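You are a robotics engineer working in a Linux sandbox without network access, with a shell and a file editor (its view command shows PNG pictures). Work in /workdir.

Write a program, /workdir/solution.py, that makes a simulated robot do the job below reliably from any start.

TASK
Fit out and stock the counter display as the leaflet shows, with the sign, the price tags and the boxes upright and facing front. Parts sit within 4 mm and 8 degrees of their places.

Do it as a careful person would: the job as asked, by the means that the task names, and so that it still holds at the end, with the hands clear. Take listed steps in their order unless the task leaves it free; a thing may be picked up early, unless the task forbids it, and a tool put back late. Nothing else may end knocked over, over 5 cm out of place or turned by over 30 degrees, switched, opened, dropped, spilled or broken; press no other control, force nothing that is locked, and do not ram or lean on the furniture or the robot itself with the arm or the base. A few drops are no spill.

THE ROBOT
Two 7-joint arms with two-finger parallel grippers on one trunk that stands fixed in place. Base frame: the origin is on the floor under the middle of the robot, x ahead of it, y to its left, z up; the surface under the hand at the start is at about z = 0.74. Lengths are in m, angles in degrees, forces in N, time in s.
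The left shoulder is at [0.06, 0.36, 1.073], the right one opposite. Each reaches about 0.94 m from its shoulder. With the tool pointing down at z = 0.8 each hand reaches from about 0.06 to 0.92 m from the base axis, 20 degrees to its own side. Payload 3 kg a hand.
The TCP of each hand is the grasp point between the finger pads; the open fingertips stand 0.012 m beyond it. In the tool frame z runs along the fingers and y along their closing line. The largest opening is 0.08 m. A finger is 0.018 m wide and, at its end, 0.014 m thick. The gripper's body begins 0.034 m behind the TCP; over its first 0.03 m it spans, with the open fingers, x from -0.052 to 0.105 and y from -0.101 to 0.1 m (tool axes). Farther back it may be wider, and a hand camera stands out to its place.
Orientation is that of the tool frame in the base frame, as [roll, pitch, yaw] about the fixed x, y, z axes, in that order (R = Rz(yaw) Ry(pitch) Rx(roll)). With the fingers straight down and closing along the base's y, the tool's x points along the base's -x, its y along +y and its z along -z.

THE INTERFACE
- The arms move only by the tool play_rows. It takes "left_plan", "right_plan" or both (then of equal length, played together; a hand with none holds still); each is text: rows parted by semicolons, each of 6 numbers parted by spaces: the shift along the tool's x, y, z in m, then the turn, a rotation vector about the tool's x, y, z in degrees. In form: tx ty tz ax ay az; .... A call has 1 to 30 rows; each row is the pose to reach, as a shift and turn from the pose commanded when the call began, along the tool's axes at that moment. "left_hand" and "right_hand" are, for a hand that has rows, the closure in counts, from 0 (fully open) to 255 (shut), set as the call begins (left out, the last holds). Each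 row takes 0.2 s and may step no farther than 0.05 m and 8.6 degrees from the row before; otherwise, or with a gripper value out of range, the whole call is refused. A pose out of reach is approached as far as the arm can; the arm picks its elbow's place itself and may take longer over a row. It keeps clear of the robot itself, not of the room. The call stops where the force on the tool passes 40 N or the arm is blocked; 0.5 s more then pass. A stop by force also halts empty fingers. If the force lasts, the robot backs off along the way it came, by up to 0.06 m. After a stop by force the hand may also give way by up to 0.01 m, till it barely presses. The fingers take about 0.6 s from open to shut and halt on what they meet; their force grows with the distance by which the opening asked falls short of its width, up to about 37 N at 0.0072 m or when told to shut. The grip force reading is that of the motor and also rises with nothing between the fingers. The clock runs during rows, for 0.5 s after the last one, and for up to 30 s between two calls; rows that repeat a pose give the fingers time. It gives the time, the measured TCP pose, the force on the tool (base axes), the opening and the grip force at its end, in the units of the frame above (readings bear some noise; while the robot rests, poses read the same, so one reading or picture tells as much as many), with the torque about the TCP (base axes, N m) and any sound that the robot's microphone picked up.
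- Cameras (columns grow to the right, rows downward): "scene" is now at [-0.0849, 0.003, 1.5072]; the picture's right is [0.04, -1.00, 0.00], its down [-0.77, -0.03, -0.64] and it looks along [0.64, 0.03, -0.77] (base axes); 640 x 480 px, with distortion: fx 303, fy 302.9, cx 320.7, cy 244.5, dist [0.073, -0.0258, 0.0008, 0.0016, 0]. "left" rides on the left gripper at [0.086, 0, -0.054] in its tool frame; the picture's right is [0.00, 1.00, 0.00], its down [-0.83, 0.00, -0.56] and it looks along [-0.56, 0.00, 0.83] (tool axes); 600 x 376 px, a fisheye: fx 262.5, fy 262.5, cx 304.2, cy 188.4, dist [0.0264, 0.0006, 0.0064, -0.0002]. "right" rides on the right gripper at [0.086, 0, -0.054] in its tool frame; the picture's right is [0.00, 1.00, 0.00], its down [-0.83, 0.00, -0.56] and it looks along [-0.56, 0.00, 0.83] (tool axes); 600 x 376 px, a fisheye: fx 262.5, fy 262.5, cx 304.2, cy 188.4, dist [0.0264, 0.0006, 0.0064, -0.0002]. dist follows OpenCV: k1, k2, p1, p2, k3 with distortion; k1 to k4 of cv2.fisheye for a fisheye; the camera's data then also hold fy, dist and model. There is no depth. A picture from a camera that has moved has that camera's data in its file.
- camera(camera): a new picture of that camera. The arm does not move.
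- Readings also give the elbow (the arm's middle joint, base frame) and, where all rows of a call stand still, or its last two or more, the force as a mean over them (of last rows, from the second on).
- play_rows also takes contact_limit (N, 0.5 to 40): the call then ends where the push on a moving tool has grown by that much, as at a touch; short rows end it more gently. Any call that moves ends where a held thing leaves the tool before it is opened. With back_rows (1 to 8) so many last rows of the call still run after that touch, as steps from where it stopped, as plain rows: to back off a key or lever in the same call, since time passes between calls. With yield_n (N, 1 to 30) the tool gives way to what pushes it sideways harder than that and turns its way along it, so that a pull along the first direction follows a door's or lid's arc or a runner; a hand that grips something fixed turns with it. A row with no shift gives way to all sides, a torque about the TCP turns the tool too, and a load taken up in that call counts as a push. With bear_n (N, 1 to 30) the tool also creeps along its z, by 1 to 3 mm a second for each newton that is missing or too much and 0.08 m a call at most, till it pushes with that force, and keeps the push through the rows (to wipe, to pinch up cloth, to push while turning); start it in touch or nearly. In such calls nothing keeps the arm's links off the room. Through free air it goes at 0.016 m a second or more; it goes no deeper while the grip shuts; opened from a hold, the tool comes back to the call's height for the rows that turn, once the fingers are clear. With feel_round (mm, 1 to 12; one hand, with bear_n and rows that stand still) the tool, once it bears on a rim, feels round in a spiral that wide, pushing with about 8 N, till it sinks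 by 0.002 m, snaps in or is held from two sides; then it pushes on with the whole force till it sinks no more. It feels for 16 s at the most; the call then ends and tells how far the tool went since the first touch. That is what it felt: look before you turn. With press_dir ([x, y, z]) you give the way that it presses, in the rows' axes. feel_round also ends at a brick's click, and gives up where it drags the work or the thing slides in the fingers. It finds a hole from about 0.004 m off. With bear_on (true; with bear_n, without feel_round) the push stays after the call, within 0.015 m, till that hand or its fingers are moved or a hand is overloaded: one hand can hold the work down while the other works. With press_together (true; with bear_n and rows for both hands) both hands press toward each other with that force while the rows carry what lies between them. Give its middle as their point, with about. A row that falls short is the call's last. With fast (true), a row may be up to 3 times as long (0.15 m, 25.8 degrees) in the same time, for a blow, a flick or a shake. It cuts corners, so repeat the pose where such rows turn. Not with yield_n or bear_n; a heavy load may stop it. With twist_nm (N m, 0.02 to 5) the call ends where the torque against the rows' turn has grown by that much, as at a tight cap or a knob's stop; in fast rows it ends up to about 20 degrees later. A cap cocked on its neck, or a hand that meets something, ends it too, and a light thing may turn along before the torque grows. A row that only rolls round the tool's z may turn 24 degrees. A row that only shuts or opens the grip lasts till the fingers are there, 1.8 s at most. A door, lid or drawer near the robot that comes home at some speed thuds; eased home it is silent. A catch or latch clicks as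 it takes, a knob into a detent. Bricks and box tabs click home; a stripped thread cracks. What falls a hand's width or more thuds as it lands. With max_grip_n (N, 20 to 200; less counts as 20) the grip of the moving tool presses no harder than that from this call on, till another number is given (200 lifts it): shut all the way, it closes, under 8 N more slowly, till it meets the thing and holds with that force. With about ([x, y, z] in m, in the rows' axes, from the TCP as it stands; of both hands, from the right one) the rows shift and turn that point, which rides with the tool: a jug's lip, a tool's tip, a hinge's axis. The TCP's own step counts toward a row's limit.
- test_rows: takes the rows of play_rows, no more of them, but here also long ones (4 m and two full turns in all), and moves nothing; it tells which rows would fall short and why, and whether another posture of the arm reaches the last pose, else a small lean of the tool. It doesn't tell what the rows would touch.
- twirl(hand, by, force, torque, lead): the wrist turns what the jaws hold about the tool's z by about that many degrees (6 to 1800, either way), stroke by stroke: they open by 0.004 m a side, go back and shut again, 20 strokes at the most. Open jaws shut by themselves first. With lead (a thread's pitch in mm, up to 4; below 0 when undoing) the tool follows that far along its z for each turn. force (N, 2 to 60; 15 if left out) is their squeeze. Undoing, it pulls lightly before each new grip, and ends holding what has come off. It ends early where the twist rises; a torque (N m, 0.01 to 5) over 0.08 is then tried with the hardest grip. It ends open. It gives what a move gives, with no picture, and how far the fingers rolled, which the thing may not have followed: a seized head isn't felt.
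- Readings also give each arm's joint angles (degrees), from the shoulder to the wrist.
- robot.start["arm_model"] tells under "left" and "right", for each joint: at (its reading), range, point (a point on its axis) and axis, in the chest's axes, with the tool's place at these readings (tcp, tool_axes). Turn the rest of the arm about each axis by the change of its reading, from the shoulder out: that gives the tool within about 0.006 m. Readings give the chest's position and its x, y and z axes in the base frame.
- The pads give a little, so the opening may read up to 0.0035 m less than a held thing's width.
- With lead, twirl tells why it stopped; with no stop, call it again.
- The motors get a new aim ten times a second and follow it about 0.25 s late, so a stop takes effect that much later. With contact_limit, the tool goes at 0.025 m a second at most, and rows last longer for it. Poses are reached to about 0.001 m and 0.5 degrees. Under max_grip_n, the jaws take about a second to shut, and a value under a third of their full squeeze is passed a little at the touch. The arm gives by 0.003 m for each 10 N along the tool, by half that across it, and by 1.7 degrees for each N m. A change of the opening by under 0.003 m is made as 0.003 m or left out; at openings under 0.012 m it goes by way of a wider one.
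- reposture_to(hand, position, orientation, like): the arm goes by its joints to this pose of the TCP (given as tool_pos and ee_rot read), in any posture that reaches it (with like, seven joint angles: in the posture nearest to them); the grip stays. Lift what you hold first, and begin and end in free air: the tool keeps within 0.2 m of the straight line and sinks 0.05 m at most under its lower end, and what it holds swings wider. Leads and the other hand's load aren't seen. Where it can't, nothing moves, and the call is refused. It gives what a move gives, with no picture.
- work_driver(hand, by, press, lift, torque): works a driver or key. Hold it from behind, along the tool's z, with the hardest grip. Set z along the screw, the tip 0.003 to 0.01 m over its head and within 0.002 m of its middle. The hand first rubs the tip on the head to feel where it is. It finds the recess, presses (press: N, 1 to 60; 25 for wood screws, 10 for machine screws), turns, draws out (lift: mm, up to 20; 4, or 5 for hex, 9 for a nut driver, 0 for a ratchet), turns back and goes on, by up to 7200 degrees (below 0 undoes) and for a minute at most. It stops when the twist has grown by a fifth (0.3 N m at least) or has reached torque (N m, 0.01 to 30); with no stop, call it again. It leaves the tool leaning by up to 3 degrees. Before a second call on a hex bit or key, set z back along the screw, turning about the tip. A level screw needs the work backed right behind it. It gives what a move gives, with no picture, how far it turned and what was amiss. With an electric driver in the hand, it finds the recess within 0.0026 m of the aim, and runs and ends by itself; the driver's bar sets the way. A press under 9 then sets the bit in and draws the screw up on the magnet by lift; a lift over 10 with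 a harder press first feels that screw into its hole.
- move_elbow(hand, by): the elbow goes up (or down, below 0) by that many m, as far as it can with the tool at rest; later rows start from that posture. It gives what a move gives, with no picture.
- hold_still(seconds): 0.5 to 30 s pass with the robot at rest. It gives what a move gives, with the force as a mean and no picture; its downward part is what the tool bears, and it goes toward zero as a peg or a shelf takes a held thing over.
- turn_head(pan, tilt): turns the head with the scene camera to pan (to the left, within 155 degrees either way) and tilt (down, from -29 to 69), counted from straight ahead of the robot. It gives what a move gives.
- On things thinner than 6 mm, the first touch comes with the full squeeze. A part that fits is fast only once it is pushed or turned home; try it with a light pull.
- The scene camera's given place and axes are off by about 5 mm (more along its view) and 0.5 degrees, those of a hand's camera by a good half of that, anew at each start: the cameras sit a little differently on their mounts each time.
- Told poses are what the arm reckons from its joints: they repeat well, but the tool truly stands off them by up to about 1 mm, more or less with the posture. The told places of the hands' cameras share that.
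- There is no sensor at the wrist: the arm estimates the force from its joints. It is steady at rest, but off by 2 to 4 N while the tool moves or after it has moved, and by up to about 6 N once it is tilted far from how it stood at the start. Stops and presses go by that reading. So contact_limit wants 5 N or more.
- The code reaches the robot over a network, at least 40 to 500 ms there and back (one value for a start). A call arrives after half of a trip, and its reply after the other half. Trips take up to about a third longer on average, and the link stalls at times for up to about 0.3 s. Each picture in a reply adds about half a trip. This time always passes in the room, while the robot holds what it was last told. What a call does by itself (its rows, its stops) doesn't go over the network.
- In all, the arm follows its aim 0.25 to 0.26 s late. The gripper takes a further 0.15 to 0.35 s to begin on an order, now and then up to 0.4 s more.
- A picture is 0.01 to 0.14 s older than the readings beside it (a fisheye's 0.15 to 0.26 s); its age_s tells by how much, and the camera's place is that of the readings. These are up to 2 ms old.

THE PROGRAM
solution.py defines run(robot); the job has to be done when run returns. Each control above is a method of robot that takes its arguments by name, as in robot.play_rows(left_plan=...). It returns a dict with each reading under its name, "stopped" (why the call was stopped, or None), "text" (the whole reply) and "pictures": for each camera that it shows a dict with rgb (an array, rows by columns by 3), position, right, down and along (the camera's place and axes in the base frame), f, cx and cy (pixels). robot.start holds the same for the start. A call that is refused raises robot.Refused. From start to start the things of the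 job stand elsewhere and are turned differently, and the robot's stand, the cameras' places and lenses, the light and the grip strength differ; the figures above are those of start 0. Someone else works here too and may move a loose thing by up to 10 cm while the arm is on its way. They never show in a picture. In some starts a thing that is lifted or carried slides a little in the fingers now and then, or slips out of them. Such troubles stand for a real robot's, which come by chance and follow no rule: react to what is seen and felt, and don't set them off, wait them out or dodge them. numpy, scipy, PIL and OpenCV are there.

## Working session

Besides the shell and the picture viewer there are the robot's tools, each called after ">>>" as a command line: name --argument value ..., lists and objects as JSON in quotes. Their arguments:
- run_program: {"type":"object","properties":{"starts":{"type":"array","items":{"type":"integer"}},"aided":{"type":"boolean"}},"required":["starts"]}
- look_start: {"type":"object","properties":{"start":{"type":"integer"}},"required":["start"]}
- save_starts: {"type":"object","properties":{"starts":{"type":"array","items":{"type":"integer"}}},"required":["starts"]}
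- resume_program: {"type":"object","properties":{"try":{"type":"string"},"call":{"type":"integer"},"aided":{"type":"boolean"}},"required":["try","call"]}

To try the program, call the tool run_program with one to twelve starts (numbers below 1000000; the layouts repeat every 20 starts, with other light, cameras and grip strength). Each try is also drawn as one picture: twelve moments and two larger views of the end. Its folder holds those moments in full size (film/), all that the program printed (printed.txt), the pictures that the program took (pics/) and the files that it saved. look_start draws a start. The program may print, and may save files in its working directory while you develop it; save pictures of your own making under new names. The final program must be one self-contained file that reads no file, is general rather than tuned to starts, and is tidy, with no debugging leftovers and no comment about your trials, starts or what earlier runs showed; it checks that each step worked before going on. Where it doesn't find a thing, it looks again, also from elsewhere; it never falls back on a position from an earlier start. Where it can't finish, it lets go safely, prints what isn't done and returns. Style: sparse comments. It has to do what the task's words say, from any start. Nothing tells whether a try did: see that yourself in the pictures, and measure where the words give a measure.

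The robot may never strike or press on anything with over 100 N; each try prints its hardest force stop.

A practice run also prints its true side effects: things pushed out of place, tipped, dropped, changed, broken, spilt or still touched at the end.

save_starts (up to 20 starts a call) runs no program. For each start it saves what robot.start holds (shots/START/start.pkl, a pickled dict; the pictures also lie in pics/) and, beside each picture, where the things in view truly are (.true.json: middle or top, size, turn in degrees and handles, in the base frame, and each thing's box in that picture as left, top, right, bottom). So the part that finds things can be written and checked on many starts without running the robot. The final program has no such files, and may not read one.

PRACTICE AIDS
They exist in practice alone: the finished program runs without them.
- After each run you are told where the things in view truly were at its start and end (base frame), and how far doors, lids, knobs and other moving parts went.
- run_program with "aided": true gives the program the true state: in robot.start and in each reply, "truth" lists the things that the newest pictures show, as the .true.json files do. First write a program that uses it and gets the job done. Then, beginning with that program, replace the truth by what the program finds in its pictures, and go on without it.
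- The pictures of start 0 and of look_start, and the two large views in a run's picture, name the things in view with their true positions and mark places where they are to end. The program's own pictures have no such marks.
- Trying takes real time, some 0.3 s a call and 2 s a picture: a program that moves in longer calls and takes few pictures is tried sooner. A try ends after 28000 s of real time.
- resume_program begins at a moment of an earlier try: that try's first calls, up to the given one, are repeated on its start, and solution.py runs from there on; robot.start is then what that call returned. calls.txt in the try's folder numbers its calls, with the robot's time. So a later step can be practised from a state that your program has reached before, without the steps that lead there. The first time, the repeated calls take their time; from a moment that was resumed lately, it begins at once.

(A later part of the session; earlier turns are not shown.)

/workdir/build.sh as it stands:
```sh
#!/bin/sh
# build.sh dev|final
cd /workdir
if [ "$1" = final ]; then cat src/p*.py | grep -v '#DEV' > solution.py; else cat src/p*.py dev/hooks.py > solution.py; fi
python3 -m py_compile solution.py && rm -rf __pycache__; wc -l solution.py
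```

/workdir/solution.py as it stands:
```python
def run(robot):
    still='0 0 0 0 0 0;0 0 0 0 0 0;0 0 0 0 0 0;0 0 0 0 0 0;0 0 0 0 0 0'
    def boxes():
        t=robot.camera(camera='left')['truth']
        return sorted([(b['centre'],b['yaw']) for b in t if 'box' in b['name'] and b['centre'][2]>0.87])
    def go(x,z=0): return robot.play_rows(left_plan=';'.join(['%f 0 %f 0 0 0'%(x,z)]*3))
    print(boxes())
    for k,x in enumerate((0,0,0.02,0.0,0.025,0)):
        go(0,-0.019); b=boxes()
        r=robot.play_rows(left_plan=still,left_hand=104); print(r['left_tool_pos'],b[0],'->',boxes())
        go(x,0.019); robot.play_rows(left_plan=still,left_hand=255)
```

View /workdir/tmp/a.png

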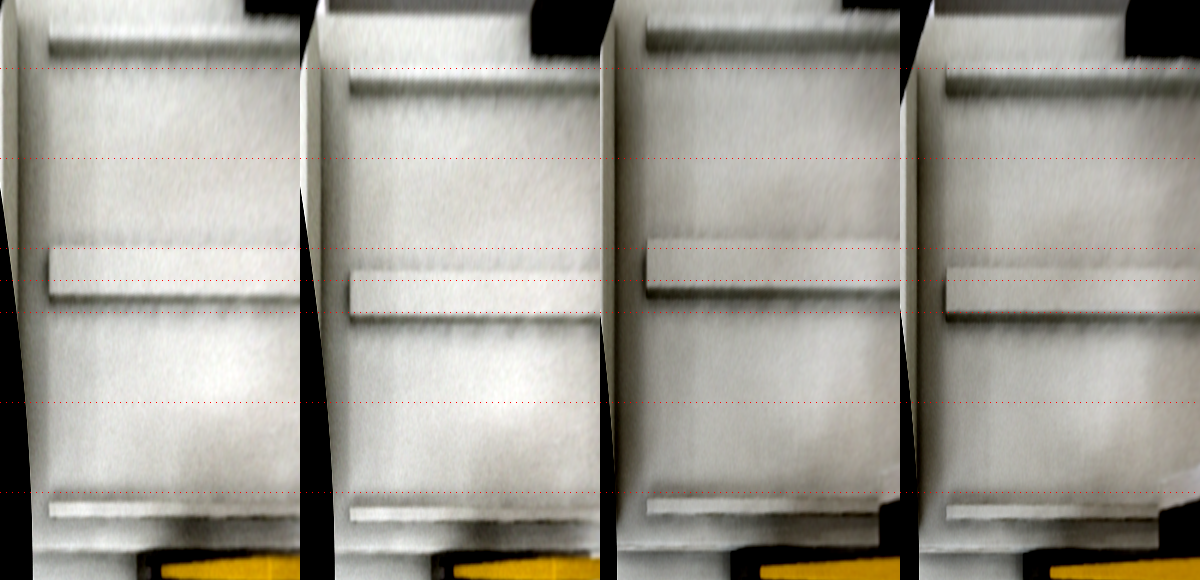

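```bash
cd /workdir && for r in runs/01[456]_*; do awk -v r=${r: -2} '/^[a-z]/{h=$1" "$2} /shown/{print r,h,$4,$5,$6,$7,$8,$9,$10,$11,$12,$13,$14}' $r/log.txt; done | sort -k4 | head -24; grep -h -A3 'silver roll, back' runs/016_start82/log.txt | head -3; grep -B8 -A12 'CARRY there is no' runs/016_start82/log.txt | cut -c1-140; grep -n 'STOP' runs/016_start75/log.txt | cut -c1-220
```

```text
68 silver roll, sup0.36 [2.2 -0.0 -3.1 -0.0 -3.4 0.0] e0.61 true[-0.2 0.4 -0.8]
67 white tag: sup0.42 [-9.0 0.0 0.4 0.0 1.2 -0.0] e0.24 true[10.9 0.8 -1.2]
60 silver roll, sup0.43 [-2.4 -0.0 0.4 -0.0 1.3 0.0] e0.30 true[4.0 -0.4 -0.3]
75 white tag: sup0.46 [1.5 0.0 2.2 -0.0 -10.9 -0.0] e0.28 true[0.4 0.6 -0.7]
62 silver roll, sup0.48 [0.3 0.0 -1.7 -0.0 0.3 -0.0] e0.57 true[-2.1 -0.1 1.6]
60 white tag: sup0.57 [-2.0 -0.0 5.5 -0.0 -0.1 0.0] e0.59 true[-0.4 -0.6 -0.8]
60 red roll, sup0.61 [-0.2 0.0 1.5 0.0 1.4 -0.0] e0.65 true[1.9 -0.2 -1.2]
60 green roll, sup0.67 [-1.0 -0.0 2.5 -0.0 -1.0 0.0] e0.48   
68 white tag: sup0.71 [-0.9 -0.0 0.5 -0.0 -0.1 -0.0] e0.63 true[0.2 -0.5 0.4]
62 white tag: sup0.74 [1.6 0.0 3.6 0.0 0.1 -0.0] e0.69 true[0.2 0.3 -0.9]
60 white tag: sup0.79 [1.4 0.0 0.2 0.0 0.1 0.0] e0.67 true[-2.6 -0.0 0.1]
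62 green roll, sup0.81 [-0.5 -0.0 1.0 0.0 -0.0 0.0] e0.88   
62 red roll, sup0.83 [1.0 0.0 0.6 0.0 -0.3 0.0] e0.62 true[-2.6 -0.6 -0.0]
68 green roll, sup0.84 [-0.9 -0.0 0.5 0.0 -0.5 -0.0] e1.00   
68 sign: l sup0.91 [-1.8 0.0 0.2 -0.0 -0.0 0.0] e1.00 true[1.2 -0.8 0.2]
61 green tag: sup0.91 [-2.5 -0.0 -7.3 0.0 0.5 0.0] e1.00 true[-1.4 -0.7 -1.1]
68 green roll, sup0.93 [-0.0 -0.0 -2.4 0.0 -1.3 -0.0] e1.00   
62 sign: l sup0.94 [-0.2 0.1 0.0 0.0 -0.2 0.0] e1.00 true[-1.5 0.2 0.1]
67 sign: l sup0.95 [-1.1 0.1 0.1 -0.0 -0.1 0.0] e1.00 true[-1.1 -0.1 0.5]
60 red tag: sup0.95 [2.1 0.0 0.6 0.0 0.0 0.0] e1.00 true[0.9 0.5 -1.1]
68 red tag: sup0.96 [-0.4 0.0 -0.1 0.0 -0.1 -0.0] e1.00 true[0.6 -0.1 -0.1]
60 box, back: sup0.96 [1.9 0.0 0.2 0.0 -0.1 0.0] e0.75 true[-2.2 1.0 0.5]
68 red roll, sup0.97 [0.4 0.0 -0.0 0.0 0.5 -0.0] e1.00   
74 sign: r sup0.99 [0.4 0.0 1.7 -0.0 0.8 -0.0] e1.00 true[-0.2 0.6 0.1]
silver roll, back: l c10.5 s65 cam+1 ln2 rl29 rel[-9 12] t=961
  pre p109 #522 sup0.98 [0.3 -0.1 -0.1 -0.0 0.1 -0.1] e0.97 true[-0.4 -0.5 0.3] y0 t90
  near p110 #528 sup0.94 [0.5 -0.1 0.0 -0.0 0.0 0.0] e1.00 true[-0.9 -0.4 0.3] y0 t90
  down p107 #513 short0.5 F[0.6 0.4 0.1]  q[35 30 3 126 -44 16 -10]
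  post p108 #518 sup0.85 [-0.5 -0.7 0.0 0.0 0.2 -0.2] e1.00 
silver roll, back: l c10.5 s65 cam+1 ln2 rl29 rel[-9 12] t=961
  pre p109 #522 sup0.98 [0.3 -0.1 -0.1 -0.0 0.1 -0.1] e0.97 true[-0.4 -0.5 0.3] y0 t90
  near p110 #528 sup0.94 [0.5 -0.1 0.0 -0.0 0.0 0.0] e1.00 true[-0.9 -0.4 0.3] y0 t90
  gripped p111 #534 op45.5 F[-1.8 -0.5 1.9] true[-0.4 -0.3 0.3] y0 t90 d[-0.0 0.0 -0.0 0.0 -0.0 -0.0]
  slide p112 #536 m0.97 [0.0 0.0 0.0]
  watch p112 #536 op45.5 F[-1.3 -0.1 -0.5] true[-1.2 -0.5 0.6] y1 t90 d[-0.0 0.0 -0.0 0.0 -0.0 -0.0]
  note p112 #536 CARRY there is no free way
   #537 hold_still right [-25.7, -36.4, -15.8, 140.1, -9.4, 75.3, -36.1]
  slide p113 #539 m0.96 [0.1 -0.2 -0.1]
  watch p113 #539 op45.5 F[-1.2 -0.2 -1.4] true[-0.6 0.0 0.1] y1 t90 d[-0.0 0.0 -0.0 0.0 -0.0 -0.0]
  down p113 #544 short0.7 F[-1.1 0.0 -0.3]  q[-33 23 -11 143 8 16 -50]
  note p113 #546 SETBACK there is no free way
silver roll, back: l c10.7 s-62 cam-1 ln-1 rl30 rel[-9 10] t=1040
  pre p114 #549 sup0.99 [0.3 -0.2 -0.1 -0.0 0.1 -0.0] e1.00 true[-0.7 -0.3 0.4] y-1 t90
  near p115 #555 sup0.95 [0.4 -0.1 0.0 0.0 0.0 0.1] e0.98 true[-1.1 -0.2 0.4] y-1 t90
  gripped p116 #561 op45.5 F[-1.2 -0.3 1.2] true[-0.6 -0.4 0.3] y0 t90 d[0.0 -0.0 0.0 0.0 -0.0 0.0]
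  slide p117 #563 m0.98 [0.0 0.0 0.0]
  watch p117 #563 op45.5 F[-1.2 -0.6 -0.7] true[-0.9 -0.1 0.7] y0 t90 d[0.0 -0.0 0.0 0.0 -0.0 0.0]
  slide p118 #566 m0.89 [0.0 0.0 0.0]
159:   #433 STOP stopped in row 5 (left hand): the held thing left the tool; the commanded pose is now the measured one
```

```bash
cd /workdir && ./build.sh dev && wc -l src/* solution.py && cat src/p1_model.py
```

```text
1637 solution.py
   206 src/p1_model.py
   473 src/p2_vision.py
   224 src/p3_plan.py
   152 src/p4_body.py
   188 src/p5_room.py
   312 src/p6_job.py
  1637 solution.py
  3192 total
"""Fits out and stocks the counter display as its leaflet shows."""
from collections import namedtuple
from contextlib import suppress
from itertools import chain, cycle, islice, product

import cv2
import numpy as np
from numpy.linalg import inv, norm
from scipy.ndimage import gaussian_filter1d, map_coordinates
from scipy.spatial.transform import Rotation

MM = 0.001
DEG = np.pi / 180
TABLE = 0.74
OPEN = 0.08
HANDS = ('left', 'right')
RANDOM = np.random.default_rng(0)


# ---------------------------------------------------------------- geometry

def frame(p=(0, 0, 0), R=np.eye(3)):
    T = np.eye(4)
    T[:3, :3], T[:3, 3] = R, p
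    return T


def shift(x=0, y=0, z=0):
    return frame((x, y, z))


def turn(axis, degrees):
    i = 'xyz'.index(axis)
    j, k = (i + 1) % 3, (i + 2) % 3
    T = np.eye(4)
    T[j, j] = T[k, k] = np.cos(degrees * DEG)
    T[k, j] = np.sin(degrees * DEG)
    T[j, k] = -T[k, j]
    return T


def nudge(d):
    return frame(d[:3], Rotation.from_rotvec(d[3:6]).as_matrix())


def offset(A, B):
    """Shift and rotation vector that lead from pose A to pose B, in A's axes."""
    T = inv(A) @ B
    return np.r_[T[:3, 3], Rotation.from_matrix(T[:3, :3]).as_rotvec()]


def differ(A, B, mm, degrees):
    d = offset(A, B)
    return norm(d[:3]) > mm * MM or norm(d[3:]) > degrees * DEG


def blend(A, B, t):
    return A @ nudge(offset(A, B) * t)


def apply(T, P):
    return np.asarray(P) @ T[:3, :3].T + T[:3, 3]


def unit(v):
    return v / (norm(v, axis=-1, keepdims=True) + 1e-12)


def heading(T):
    return np.arctan2(T[1, 0], T[0, 0]) / DEG


def level(T):
    return shift(*T[:3, 3]) @ turn('z', heading(T))


DOWN = turn('y', 180)

# A box, or if round a cylinder along its x axis.
Solid = namedtuple('Solid', 'pose half round', defaults=[False])


def block(x0, x1, y0, y1, z0, z1):
    lo, hi = np.array([x0, y0, z0]) * MM, np.array([x1, y1, z1]) * MM
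    return Solid(frame((lo + hi) / 2), abs(hi - lo) / 2)


def placed(T, solids):
    return [s._replace(pose=T @ s.pose) for s in solids]


# ---------------------------------------------------------------- the kit
# A thing's x runs along it, its z up, and its printed front faces -y.

Kind = namedtuple('Kind', 'name form colour half')


def kind(name, form, colour, *size):
    return Kind(name, form, colour, tuple(s * MM / 2 for s in size))


DIVIDER = kind('divider', 'plate', 'blue', 110, 4, 68)
SIGN = kind('sign', 'plate', 'orange', 200, 3, 150)
TAGS = {c: kind(c + ' tag', 'plate', c, 72, 3, 58) for c in ('yellow', 'green', 'white', 'red')}
BOX = kind('box', 'box', 'yellow', 200, 45, 45)
GREEN, RED, SILVER = (kind(c + ' roll', 'roll', c, 200, 46, 46) for c in ('green', 'red', 'silver'))
BEVEL = 4 * MM


class Thing:
    def __init__(self, kind, pose):
        self.kind, self.pose = kind, pose

    @property
    def solid(self):
        return Solid(self.pose, np.array(self.kind.half), self.kind.form == 'roll')


def tipped(kind, end, degrees):
    """The move that tips a thing up about the foot of its end 1 or -1."""
    foot = shift(end * kind.half[0], 0, -kind.half[2])
    return foot @ turn('y', end * degrees) @ inv(foot)


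# The display's x runs to the right, its y to the back and its z up from the table; in mm.
LOWER, UPPER = (-73.1, 24.8), (74.8, 85.4)
LOWER_TAGS, UPPER_TAGS, SIGN_SLOT = (-145.7, 9.8), (2.2, 70), (147.3, 85)
BAY = 112.5

HOLDERS = [block(-6.2, 6.2, y - 60, y + 60, z, z + 15) for y, z in (LOWER, UPPER)]
HOLDERS += [block(x - 41, x + 41, y - 5.7, y + 5.7, z, z + 15)
            for x in (-BAY, BAY) for y, z in (LOWER_TAGS, UPPER_TAGS)]
HOLDERS += [block(-105, 105, SIGN_SLOT[0] - 5.6, SIGN_SLOT[0] + 5.6, 85, 114.6)]
BASE = [block(-222, 222, -153.5, 153.5, 0, 9.6)]
TIERS = [block(-222, 222, -140, -4, 10, LOWER[1]), block(-222, 222, -4, 153, 10, 70),
         block(-222, 222, 8.1, 153, 70, UPPER[1])]
WALLS = [block(s * 218.5, s * 222, y - 64, y + 64, z, z + 30) for s in (-1, 1) for y, z in (LOWER, UPPER)]
DISPLAY = HOLDERS + BASE + TIERS + WALLS

LEAFLET = Solid(turn('x', -27.5) @ shift(z=0.15), np.array([0.21, 0.005, 0.15]))

Place = namedtuple('Place', 'name kind pose')


def seat_pose(kind, x, y, foot):
    return shift(x * MM, y * MM, (foot - 0.8) * MM + kind.half[2])


def leaflet_steps():
    """The places of all parts on the display, in the leaflet's order."""
    steps = []

    def add(name, kind, x, y, foot, yaw=0):
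        steps.append(Place(name, kind, seat_pose(kind, x, y, foot) @ turn('z', yaw)))

    def pair(name, kind, x, tier, spread):
        add(name + ', back', kind, x, tier[0] + spread, tier[1])
        add(name + ', front', kind, x, tier[0] - spread, tier[1])

    def top_roll(kind, x, tier):
        add(kind.name + ', top', kind, x, tier[0], tier[1] + 34)

    add('upper divider', DIVIDER, 0, *UPPER, yaw=90)
    add('lower divider', DIVIDER, 0, *LOWER, yaw=90)
    add('sign', SIGN, 0, *SIGN_SLOT)
    for colour, x, row in (('yellow', -BAY, UPPER_TAGS), ('green', BAY, UPPER_TAGS),
                           ('white', -BAY, LOWER_TAGS), ('red', BAY, LOWER_TAGS)):
        add(colour + ' tag', TAGS[colour], x, *row)
    pair('box', BOX, -BAY, UPPER, 30.5)
    pair('top box', BOX, -BAY, (UPPER[0], UPPER[1] + 45), 30.5)
    pair(GREEN.name, GREEN, BAY, UPPER, 31)
    top_roll(GREEN, BAY, UPPER)
    pair(RED.name, RED, BAY, LOWER, 31)
    pair(SILVER.name, SILVER, -BAY, LOWER, 31)
    top_roll(RED, BAY, LOWER)
    top_roll(SILVER, -BAY, LOWER)
    return steps


# ---------------------------------------------------------------- the hand

CAMERA = frame((0.086, 0, -0.054), np.array([[0, 1, 0], [-0.8264, 0, -0.563], [-0.563, 0, 0.8264]]).T)
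PALM = [block(-20, 20, -101, 101, -66, -34), block(-31, 31, -103, 103, -110, -66)]
WRIST = [block(20, 113, -16, 16, -110, -45), block(-53, -20, -16, 16, -85, -45),
         block(-26, 26, -103, 103, -155, -110), block(-26, 26, -46, 46, -260, -110),
         block(-38, 38, -37, 37, -260, -110), block(-46, 46, -26, 26, -260, -110)]


def other(hand):
    return HANDS[1 - HANDS.index(hand)]


def fingers(opening):
    y = opening / MM / 2
    return [block(-w, w, s * y, s * (y + thick), z0, z1) for s in (-1, 1)
            for w, thick, z0, z1 in ((9, 14.5, -7, 12), (9, 17.5, -12, -7), (10, 21, -18, -12), (11, 26, -34, -18))]


def pads(opening):
    y = opening / MM / 2
    return [block(-8.4, 8.6, s * (y - 0.2), s * (y + 8.9), -4.8, 11) for s in (-1, 1)]


def hand_solids(opening):
    return fingers(opening) + PALM + WRIST
```

```bash
cd /workdir && cat src/p3_plan.py
```

```text
# ---------------------------------------------------------------- reach and clearance

RULED_OUT = 40


class Arm:
    """One arm's kinematics, with the elbow kept up."""

    def __init__(self, start, hand):
        model = start['arm_model'][hand]
        chest = frame(start['chest position'], np.array(start['chest axes']).T)
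        self.points = apply(chest, model['point'])
        self.axes = unit(np.array(model['axis']) @ chest[:3, :3].T)
        self.home = chest @ frame(model['tcp'], np.array(model['tool_axes']).T)
        self.zero = np.array(model['at']) * DEG
        self.low, self.high = (np.array(model['range']) + [6, -6]).T * DEG
        self.low[3] = 36 * DEG
        self.low[2] = self.high[2] = 0
        self.neighbour = apply(chest, start['arm_model'][other(hand)]['point'][0])

    def forward(self, q):
        T, points, axes = np.tile(np.eye(4), (len(q), 1, 1)), [], []
        for point, axis, angle in zip(self.points, self.axes, (q - self.zero).T):
            points.append(T[:, :3, :3] @ point + T[:, :3, 3])
            axes.append(T[:, :3, :3] @ axis)
            joint = np.tile(np.eye(4), (len(q), 1, 1))
            joint[:, :3, :3] = Rotation.from_rotvec(np.outer(angle, axis)).as_matrix()
            joint[:, :3, 3] = point - joint[:, :3, :3] @ point
            T = T @ joint
        return T @ self.home, np.stack(points, 1), np.stack(axes, 1)

    def bearings(self, T):
        """The direction from the shoulder to the wrist, and the tool's twist from it."""
        wrist = T[:, :3, 3] - 0.207 * T[:, :3, 2] - self.points[0]
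        bearing, M = np.arctan2(wrist[:, 1], wrist[:, 0]), T @ DOWN
        return bearing, np.arctan2(M[:, 1, 0] - M[:, 0, 1], M[:, 0, 0] + M[:, 1, 1]) - bearing

    def solve(self, T):
        """Joint angles that come nearest to each pose, and by how much they miss it."""
        (bearing, twist), (_, twist0) = self.bearings(T), self.bearings(self.home[None])
        q = np.tile(np.array([0, 25, 0, 100, 0, 55, 0]) * DEG, (len(T), 1))
        q[:, 0] = self.axes[0, 2] * bearing
        middle = (self.low[6] + self.high[6]) / 2
        q[:, 6] = (self.zero[6] + self.axes[6, 2] * (twist - twist0) - middle + np.pi) % (2 * np.pi) - np.pi + middle
        q = q.clip(self.low, self.high)
        for _ in range(16):
            at, points, axes = self.forward(q)
            swing = Rotation.from_matrix(T[:, :3, :3] @ at[:, :3, :3].transpose(0, 2, 1)).as_rotvec()
            error = np.c_[T[:, :3, 3] - at[:, :3, 3], swing]
            J = np.concatenate([np.cross(axes, at[:, None, :3, 3] - points), axes], 2)
            free = np.ones(q.shape)
            for _ in range(2):
                K = J * free[..., None]
                step = np.linalg.solve(K @ K.transpose(0, 2, 1) + 3e-4 * np.eye(7), K @ error[..., None])[..., 0]
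                free[((q <= self.low) & (step <= 0)) | ((q >= self.high) & (step >= 0))] = 0
            q = (q + step / np.maximum(abs(step).max(1, keepdims=True) / 0.35, 1)).clip(self.low, self.high)
        return q, norm(error * [1, 1, 1, 0.2, 0.2, 0.2], axis=1)

    def strain(self, T):
        """A cost for postures near the end of the arm's reach, the end of a joint's travel or the other arm."""
        q, miss = self.solve(T)
        room = np.minimum(q - self.low, self.high - q)[:, [1, 4, 5, 6]].min(1) / DEG
        cost = 3 * ramp(q[:, 3] / DEG, 65, 36) ** 2 + 3 * ramp(room, 20, 0) ** 2 + 3 * ramp(abs(q[:, 4]) / DEG, 40, 130)
        apart = np.min([norm((T[:, :3, 3] - back * T[:, :3, 2] - self.neighbour)[:, :2], axis=1) for back in (0, 0.2)], 0)
        cost += 3 * ramp(apart, 0.35, 0.27) + RULED_OUT * (apart < 0.27)
        cost += 7 * ramp(q[:, 3] / DEG, 45, 36) + ramp(q[:, 3] / DEG, 150, 168)
        return cost + (miss > 0.7 * MM) * (RULED_OUT + 300 * miss)


FAN = np.array([[0, np.cos(a), np.sin(a)] for a in np.arange(9, 180, 9) * DEG])


def clearance(poses, solids, obstacles):
    """For each pose, a lower bound of the gap between unrotated solids carried at it and the obstacles."""
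    centres, halves = np.array([s.pose[:3, 3] for s in solids]), np.array([s.half for s in solids])
    size = (norm(centres, axis=1) + norm(halves, axis=1)).max()
    gap = np.full(len(poses), 0.1)
    for obstacle in obstacles:
        T = inv(obstacle.pose) @ poses
        R = T[:, :3, :3]
        apart = abs(centres @ R.transpose(0, 2, 1) + T[:, None, :3, 3]) - halves @ abs(R).transpose(0, 2, 1)
        near = (apart - obstacle.half).max(2).min(1) < gap
        near &= norm(np.maximum(abs(T[:, :3, 3]) - obstacle.half, 0), axis=1) < size + gap
        if not near.any():
            continue
        T, R = T[near], R[near]
        own = R.transpose(0, 2, 1)
        fixed = np.r_[np.eye(3), FAN] if obstacle.round else np.eye(3)
        crossed = unit(np.cross(own[:, :, None], np.eye(3)).reshape(-1, 9, 3))
        n = np.concatenate([np.broadcast_to(fixed, (len(T), *fixed.shape)), own, crossed], 1)
        if obstacle.round:
            width = abs(n[..., 0]) * obstacle.half[0] + norm(n[..., 1:], axis=2) * obstacle.half[1]
        else:
            width = abs(n) @ obstacle.half
        width = width + (norm(n, axis=2) < 0.5)
        m = n @ R
        apart = abs(m @ centres.T + n @ T[:, :3, 3:]) - abs(m) @ halves.T - width[..., None]
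        gap[near] = np.minimum(gap[near], apart.max(1).min(1))
    return gap


def raised(T, height):
    return shift(z=height) @ T


# ---------------------------------------------------------------- choosing grasps

# pick and grip: the tool's pose in the thing's frame, taking and setting down; wide and slack: the
# openings for that; release: where the thing is let go, a roll perhaps just over its seat.
Grasp = namedtuple('Grasp', 'cost hand side thing pick grip release wide slack')


def grip_poses(along, height, side, lean, roll):
    spin = Rotation.from_euler('x', roll[:, None], degrees=True).as_matrix()
    T = np.tile(np.eye(4), (len(along), 1, 1))
    T[:, :3, :3] = spin @ Rotation.from_euler('y', lean[:, None], degrees=True).as_matrix()
    T[:, :3, 3] = (spin[:, :, 2] * height[:, None] + np.outer(along, [1, 0, 0])) * MM
    return T @ turn('z', side) @ DOWN


def grasp_bounds(kind, bold=False):
    """Limits in mm and degrees of: along, height, lean, roll, roll at the pick, drop, miss to the side."""
    a, _, c = np.array(kind.half) / MM
    if kind.form == 'roll':
        roll, drop, miss = (55, 24, 19) if bold else (45, 11, 9)
        return np.array([[13 - a, a - 13], [3, 6], [-45, 45], [-roll, roll], [-35, 35], [0, drop], [-miss, miss]])
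    height = [c - 22, c - 8] if kind.form == 'plate' else [c - 9, c - 3]
    return np.array([[11 - a, a - 11], height, [-60, 60], [0, 0], [0, 0], [0, 0], [0, 0]])


def lift_height(kind):
    """How far a thing must rise to be clear of its holder or cradle."""
    return (42 if kind == SIGN else 27) * MM


def tightness(gap, enough, least):
    """A cost that grows as a gap falls under enough mm, and rules it out under least."""
    gap = gap / MM
    return 4 * np.maximum((enough - gap) / (enough - least), 0) ** 1.5 + RULED_OUT * (gap < least)


def best_opening(tools, openings, obstacles, enough):
    """Of the openings, widest first, the one that leaves the fingers most room, with its cost."""
    costs = np.array([tightness(clearance(tools, fingers(w), obstacles), enough, -1) + 0.3 * k
                      for k, w in enumerate(openings)])
    return costs.min(0), openings[costs.argmin(0)]


def place_costs(arm, kind, goal, side, X, obstacles):
    along, height, lean, roll, _, drop, miss = X.T
    a, width, c = kind.half[0], 2 * kind.half[1], kind.half[2]
    grips = grip_poses(along, height, side, lean, roll)
    release = np.tile(goal, (len(X), 1, 1))
    release[:, :3, 3] += (np.outer(drop, [0, 0, 1]) + np.outer(miss, goal[:3, 1])) * MM
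    tools, bare = release @ grips, grip_poses(along, height, side, lean, 0 * roll)
    end = inv(bare @ CAMERA) @ [a if side else -a, 0, c, 1]
    cost = 2 * (along * MM / a) ** 2 + (lean / 30) ** 2 + abs(lean) / 30 + (roll / 40) ** 2 + abs(roll) / 80
    cost += (drop + abs(miss)) / 8 + 2 * ramp(drop, 11, 24) + 2 * ramp(abs(miss), 9, 19) + RULED_OUT * (abs(miss) > drop)
    cost += 0.1 * abs(height - grasp_bounds(kind)[1].mean())
    cost += 2.5 * ramp(np.arctan2(-end[:, 1], end[:, 2]) / DEG, 20, 36)
    cost += tightness(clearance(bare, PALM + WRIST, [Thing(kind, np.eye(4)).solid]), 12, 6)
    cost += tightness(clearance(tools, PALM + WRIST, obstacles), 14, 2.5)
    slacks = width + np.array([14, 9] if kind.form == 'plate' else [10, 6, 2.5]) * MM
    tight, slack = best_opening(tools, slacks, obstacles, 3)
    above = raised(tools, lift_height(kind) + 8 * MM)
    cost += tight + tightness(clearance(above, hand_solids(width), obstacles), 3, 0)
    return cost + np.maximum(arm.strain(tools), arm.strain(above)), grips, release, slack


def pick_costs(arm, thing, side, flip, X, obstacles):
    kind = thing.kind
    picks = turn('z', flip) @ grip_poses(X[:, 0], X[:, 1], side, X[:, 2], X[:, 4])
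    tools = thing.pose @ picks
    wides = 2 * kind.half[1] + np.array([26, 16] if kind.form == 'plate' else [26, 16, 10, 6, 3]) * MM
    cost, wide = best_opening(tools, wides, obstacles, 6)
    cost += tightness(clearance(tools, PALM + WRIST, obstacles), 14, 2.5) + abs(X[:, 4]) / 30
    cost += 2 * norm(tools[:, :2, 3] - arm.points[0, :2], axis=1)
    return cost + np.maximum(arm.strain(tools), arm.strain(raised(tools, lift_height(kind) + 8 * MM))), picks, wide


def search_grasps(arms, things, goal, obstacles, failed, bold):
    """Yields a grasp for each promising hand and side, improved by random search."""
    kind, effort = things[0].kind, 3 if bold else 1
    low, high = grasp_bounds(kind, bold).T
    flips = (0, 180) if kind.form == 'roll' or kind == DIVIDER else (0,)
    around = obstacles(things[0] if len(things) == 1 else None)
    seeds = []
    for (hand, arm), side in product(arms.items(), (0, 180)):
        near = [t for t in things if norm(t.pose[:3, 3] - arm.points[0]) < 1.05]
        if not near:
            continue
        X = RANDOM.uniform(low, high, (effort * (1200 if kind.form == 'roll' else 300), len(low)))
        X[:, 2:] *= RANDOM.choice([0, 1], X[:, 2:].shape, p=[0.35, 0.65])
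        X[:, 5] = np.maximum(X[:, 5], abs(X[:, 6]))
        cost, options = place_costs(arm, kind, goal, side, X, around)[0], []
        order = np.argsort(cost)[:40 * effort]
        for thing, flip in product(near, flips):
            total = cost[order] + pick_costs(arm, thing, side, flip, X[order], obstacles(thing))[0]
            options.append((total.min(), hand, side, thing, flip, X[order[np.argsort(total)[:4 * effort]]]))
        seeds.append(min(options, key=lambda s: s[0]))
    least = min([seed[0] for seed in seeds], default=0)
    for first, hand, side, thing, flip, X in seeds:
        if least < 5 and first > 1.5 * least + 2 + 3 * len(failed):
            continue
        for size in np.geomspace(0.12, 0.015, 3 + 2 * effort):
            mutants = np.repeat(X, 30, 0)
            mutants += RANDOM.normal(size=mutants.shape) * (RANDOM.random(mutants.shape) < 0.5) * size * (high - low)
            X = np.r_[X, mutants.clip(low, high)]
            cost, grips, release, slack = place_costs(arms[hand], kind, goal, side, X, around)
            more, picks, wide = pick_costs(arms[hand], thing, side, flip, X, obstacles(thing))
            order = np.argsort(cost + more)
            X, k = X[order[:4 * effort]], order[0]
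        cost = cost[k] + more[k] + 3 * failed.count((hand, side))
        yield Grasp(cost, hand, side, thing, picks[k], grips[k], release[k], wide[k], slack[k])


def choose_grasp(arms, things, goal, obstacles, failed=()):
    """The best way to take one of the things to goal, or None. obstacles(thing) lists all but that thing."""
    found = []
    for bold in (False, True):
        if not any(grasp.cost < 7 for grasp in found):
            found += search_grasps(arms, things, goal, obstacles, failed, bold)
    return min((grasp for grasp in found if grasp.cost < RULED_OUT), key=lambda grasp: grasp.cost, default=None)
```

```bash
cd /workdir && cat src/p6_job.py
```

```text
# ---------------------------------------------------------------- the job

# Where a hand holds a thing up, and where the other hand then looks at it from the side.
SHOW = {hand: shift(0.42, s * 0.13, 1.16) @ DOWN for hand, s in zip(HANDS, (1, -1))}
PEER = {hand: shift(0.42, s * 0.06, 1.17) @ turn('z', -s * 90) @ turn('y', -40) @ DOWN for hand, s in zip(HANDS, (1, -1))}
DITHERS = [shift(x * MM, y * MM) for x, y in ((0, 0), (0, 1.5), (0, -1.5), (2, 0), (-2, 0))]


class DisplayMoved(Setback):
    pass


def withdrawn(tool, kind, distance):
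    return tool @ shift(z=-distance) if kind.form == 'roll' else raised(tool, distance)


class Carry:
    """One thing, from the fingers' closing on it till they let go."""

    def __init__(self, room, grasp):
        self.room, self.body, self.grasp = room, room.body, grasp
        self.hand, self.thing, self.kind = grasp.hand, grasp.thing, grasp.thing.kind
        self.clear, self.dithers = lift_height(self.kind) + 8 * MM, cycle(DITHERS)
        self.body.grip(self.hand, 0)
        self.grip = inv(self.thing.pose) @ self.body.tool(self.hand)
        self.grip[1, 3] = grasp.pick[1, 3]
        self.first_grip, self.first_view = self.grip, self.body.look(self.hand)
        dev('gripped', room, self.first_view, self.thing, self.grip)  #DEV

    @property
    def held(self):
        return self.body.opening(self.hand) > 0.8 * self.kind.half[1]

    @property
    def pose(self):
        return self.body.tool(self.hand) @ inv(self.grip)

    def check(self):
        if not self.held:
            raise Setback('the fingers are empty')

    def headroom(self, tool):
        """How high over this pose the thing is clear even if it has slid down, as far as the arm reaches."""
        heights = self.clear + np.array([45, 30, 15]) * MM
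        return next((h for h in heights if self.body.reaches(self.hand, raised(tool, h))), self.clear)

    def rise(self):
        tool = self.body.tool(self.hand)
        self.body.line(self.hand, raised(tool, self.headroom(tool)))
        self.check()

    def bring(self, tool):
        """Carries the thing through free air, leaving room for it to slide."""
        load = Solid(inv(self.grip) @ shift(z=-12 * MM), np.array(self.kind.half) + [0, 0, 12 * MM])
        if self.kind.form == 'roll':
            load = load._replace(pose=inv(self.body.tool(self.hand)) @ raised(level(self.pose), -12 * MM))
        self.body.travel(self.hand, tool, self.room.obstacles(self.thing), load)
        self.check()

    def watch(self):
        """Takes a picture and notes how the thing now sits in the fingers."""
        view = self.body.look(self.hand)
        self.check()
        if self.kind.form == 'plate':
            self.grip = fit_held_plate(view, self.kind, self.grip, spread(4, 1, 0.7, 0.3, 0.7, 0.3))
        else:
            move, match = slide(self.first_view, view, self.kind, self.first_grip)
            dev('slide', self.room, move, match)  #DEV
            if match > 0.6 and differ(np.eye(4), move, 1.5, 1.5):
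                self.grip = self.first_grip @ inv(move)
        dev('watch', self.room, view, self.thing, self.grip)  #DEV
        return view

    def show(self):
        """Holds the thing up for the other hand's camera, to see how it sits in the fingers."""
        body, looker = self.body, other(self.hand)
        self.bring(SHOW[self.hand])
        hand = placed(body.tool(self.hand), hand_solids(body.opening(self.hand)))
        body.travel(looker, PEER[looker], self.room.obstacles(self.thing) + hand)
        starts = [shift(x * MM, 0, z * MM) @ turn('y', pitch) for x, z, pitch in product((0, -9, 9), (0, -8, -16), (0, -9, 9))]
        view = body.look(looker)
        fit = refit([view], Thing(self.kind, self.pose), hand, spread(6, 0.3, 6, 0, 6, 0), starts[1:])
        dev('shown', self.room, view, Thing(self.kind, self.pose), fit)  #DEV
        if fit.support > 0.5:
            self.grip = inv(fit.pose) @ body.tool(self.hand)
            self.first_grip, self.first_view = self.grip, body.look(self.hand)
        self.room.park(looker)

    def sight(self, target):
        """The target as a new picture shows it, if it lies on the display."""
        room = self.room
        if not room.on_display(target):
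            return target
        view = self.watch()
        ends = apply(target, np.outer((-1, 1), [self.kind.half[0], 0, 0]) - [0, 0, self.kind.half[2]])
        blockers = [t.solid for t in room.things if t is not self.thing]
        blockers.append(Solid(self.pose, np.array(self.kind.half) + 2 * MM))
        fit = fit_display(view, room.display, blockers, ends[(ends @ view.tool[:3, 0]).argmax()])
        dev('sight', room, fit)  #DEV
        if fit.support < 0.3:
            raise DisplayMoved('the display is not where it was')
        return fit.pose @ inv(room.display) @ target if self.kind.form == 'plate' else target

    def hover(self, target, height):
        self.body.settle(self.hand, raised(target @ self.grip, height))

    def lower(self, target, height, limit=7):
        """Creeps down till the thing is so high over target; tells how far short a touch stopped it."""
        stride = 2.5 * MM if self.kind.form == 'plate' else 4 * MM
        short = self.body.feel(self.hand, raised(target @ self.grip, height), limit, stride)
        dev('down', self.room, self.hand, self.thing, short)  #DEV
        self.check()
        return short

    def hook(self, aim, rim):
        """Dips one corner of a long plate into the slot and slides it to the slot's end."""
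        for along, height, tilt in ((-3.5, 4, 2), (-3.5, -5, 2), (2, -5, 2), (2, -6, 0)):
            self.lower(aim @ shift(along * MM) @ tipped(self.kind, 1, tilt), rim + height * MM, 10)

    def insert(self, aim, target):
        """Lowers a plate into its slot; tells how far short it ended."""
        rim = self.clear - 20 * MM
        if self.lower(aim, rim + 6 * MM) > 3 * MM:
            return self.clear
        for dither in islice(self.dithers, 1 if self.kind == SIGN else len(DITHERS)):
            aim = self.sight(target) @ dither
            self.hover(aim, rim + 6 * MM)
            if self.kind == SIGN:
                self.hook(aim, rim)
            short = self.lower(aim, -2 * MM, 10)
            if short > 4.5 * MM:
                short = self.lower(aim, -2 * MM, 18)
            if short < rim - 3 * MM:
                break
            self.body.line(self.hand, raised(self.body.tool(self.hand), 8 * MM))
        return short

    def deliver(self, target):
        """Takes the thing from where it is to target; if it won't go down there, looks at the grip and tries again."""
        if not self.held or abs(self.body.opening(self.hand) - 2 * self.kind.half[1]) > 8 * MM:
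            raise Setback('the fingers missed it')
        for attempt in range(3):
            self.rise()
            if attempt:
                self.show()
            elif self.kind.form != 'plate':
                self.watch()
            height = self.headroom(target @ self.grip)
            self.bring(raised(target @ self.grip, height))
            aim = self.sight(target)
            self.hover(aim, height)
            short = self.insert(aim, target) if self.kind.form == 'plate' else self.lower(aim, -0.5 * MM)
            if short < (12 if attempt else 6) * MM:
                return
        raise Setback('it does not go into its place')

    def let_go(self, opening):
        self.body.grip(self.hand, opening)
        dev('open', self.room, self.hand, self.thing)  #DEV
        self.body.line(self.hand, withdrawn(self.body.tool(self.hand), self.kind, 35 * MM), stride=0.008)

    def put_back(self):
        """Returns the thing to where it came from, or else sets it down where it is."""
        if differ(self.pose, self.thing.pose, 2, 10):
            try:
                self.deliver(self.thing.pose)
            except Setback:
                self.body.feel(self.hand, raised(self.body.tool(self.hand), footing(self.kind) - self.pose[2, 3]), 12)
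        self.let_go(self.grasp.wide)


class Job:
    def __init__(self, robot):
        self.steps, self.done, self.emptied = leaflet_steps(), {}, []
        self.failed, self.way = [], (HANDS[0], 0)
        self.body = Body(robot)
        self.room = Room(self.body, [place.kind for place in self.steps])

    def stock(self, kind):
        """The things to choose from; a stray one on the display comes first."""
        things = [t for t in self.room.things if t.kind == kind and t not in self.done.values()]
        return [t for t in things if self.room.on_display(t.pose)] or things

    def stopovers(self, kind):
        """Free spots for changing hands or grips: a front cradle, or an emptied slot of the rack."""
        if kind.form == 'plate':
            poses = [t.pose for t in self.emptied if t.kind.half == kind.half]
        else:
            poses = [self.room.display @ seat_pose(kind, x, LOWER[0] - 31, LOWER[1]) for x in (-BAY, BAY)]
        spots = [Thing(kind, pose) for pose in poses]
        return [spot for spot in spots if not any(overlap(spot, thing) for thing in self.room.things)]

    def plan(self, place):
        """A grasp and the move's goal: the place, or a stopover from which the place is easier to serve."""
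        room, arms, kind = self.room, self.body.arms, place.kind
        if not self.stock(kind) and not room.search(kind):
            raise Setback('it was not found')
        things, goal = self.stock(kind), room.display @ place.pose
        grasp = choose_grasp(arms, things, goal, room.obstacles, self.failed)
        cost = grasp.cost if grasp else RULED_OUT
        if cost > 13 and not room.on_display(things[0].pose):
            for stopover in self.stopovers(kind):
                first = choose_grasp(arms, things, stopover.pose, room.obstacles, self.failed)
                second = first and choose_grasp(arms, [stopover], goal, lambda _: room.obstacles(first.thing))
                if second and max(first.cost, second.cost) + 3 < cost:
                    return first, stopover.pose
        if not grasp:
            room.confirm(things[0], HANDS, 0)
            raise Setback('no hand can take it there')
        return grasp, goal

    def approach(self, place):
        """Brings the open fingers just over a thing for this place, once it is seen to be there."""
        room, body, grasp, doubted = self.room, self.body, None, False
        for _ in range(6):
            if not grasp:
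                grasp, goal = self.plan(place)
                dev('grasp', room, place, grasp, goal)  #DEV
            hand, thing, planned, self.way = grasp.hand, grasp.thing, grasp.thing.pose, (grasp.hand, grasp.side)
            if not room.confirm(thing, [hand], twist(planned @ grasp.pick)) or differ(planned, thing.pose, 6, 4):
                grasp, doubted = None, False
                continue
            above = withdrawn(thing.pose @ grasp.pick, thing.kind, thing.kind.half[2] - grasp.pick[2, 3] + 30 * MM)
            body.grip(hand, grasp.wide)
            room.go(hand, above)
            body.settle(hand, above)
            fit = fit_thing([body.look(hand)], thing, room.blockers(thing), spread(1.5, 2, 0.3, 0, 0, 1), (10, 7, 4, 3, 2))
            dev('near', room, None, thing, fit)  #DEV
            if doubted or (fit.support > 0.42 and fit.ends > 0.3 and not differ(thing.pose, fit.pose, 4, 3)):
                return grasp, goal
            doubted = True
        raise Setback('it is not where it was seen')

    def move(self, place):
        """Carries a thing to this place, or to a stopover on the way."""
        room, body = self.room, self.body
        grasp, goal = self.approach(place)
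        hand, thing = grasp.hand, grasp.thing
        above, tool = body.tool(hand), thing.pose @ grasp.pick
        if body.feel(hand, tool, 7, 4 * MM) > 3 * MM:
            body.line(hand, above)
            raise Setback('the fingers met something')
        body.settle(hand, tool)
        carry, target = Carry(room, grasp), grasp.release @ grasp.grip @ inv(grasp.pick)
        try:
            carry.deliver(target)
        except Setback as setback:
            dev('note', room, 'CARRY', str(setback))  #DEV
            body.call('hold_still', seconds=1)
            if carry.held:
                carry.put_back()
            else:
                lost = carry.pose
                carry.let_go(grasp.slack)
                if norm((lost - goal)[:2, 3]) < 0.04:
                    thing.pose = goal
                else:
                    room.recover(thing, lost)
            raise
        if not room.on_display(thing.pose):
            self.emptied.append(Thing(thing.kind, thing.pose))
        thing.pose = goal
        carry.let_go(grasp.slack)

    def filled(self, place, tolerance):
        """Looks whether a thing sits well in this place. A plate may lean a little in its slot."""
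        room, seat, hand = self.room, self.room.display @ place.pose, self.way[0]
        for thing in self.stock(place.kind):
            if overlap(thing, Thing(place.kind, seat)):
                if not room.confirm(thing, [hand], twist(self.body.tool(hand))):
                    raise Setback('it is not where it was put')
                error = abs(offset(seat, thing.pose)) * [1, 0.6 if place.kind.form == 'plate' else 1, 1, 1, 1, 1]
                if error[:3].max() < tolerance and error[3:].max() < 5 * DEG:
                    self.done[place.name] = thing
                    return True
                dev('note', room, 'MISPLACED', fmt(offset(seat, thing.pose) / UN))  #DEV
        return False

    def fulfil(self, place):
        self.failed = []
        for attempt in range(8):
            try:
                if self.filled(place, (3.2 if attempt < 3 else 4) * MM):
                    return
                self.move(place)
            except Setback as setback:
                print(f'{place.name}: {setback}')
                dev('note', self.room, 'SETBACK', str(setback))  #DEV
                self.failed.append(self.way)
                if isinstance(setback, DisplayMoved):
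                    self.room.find_display()
        raise Setback(f'gave up on the {place.name}')

    def work(self):
        self.room.survey()
        for place in self.steps:
            self.fulfil(place)


def run(robot):
    job = Job(robot)
    try:
        job.work()
    except Setback as setback:
        print('Stopping:', setback)
    for hand in HANDS:
        with suppress(Setback):
            job.room.park(hand)
    left = [place.name for place in job.steps if place.name not in job.done]
    print('Not done: ' + '; '.join(left) if left else 'The display is fitted out and stocked.')
```

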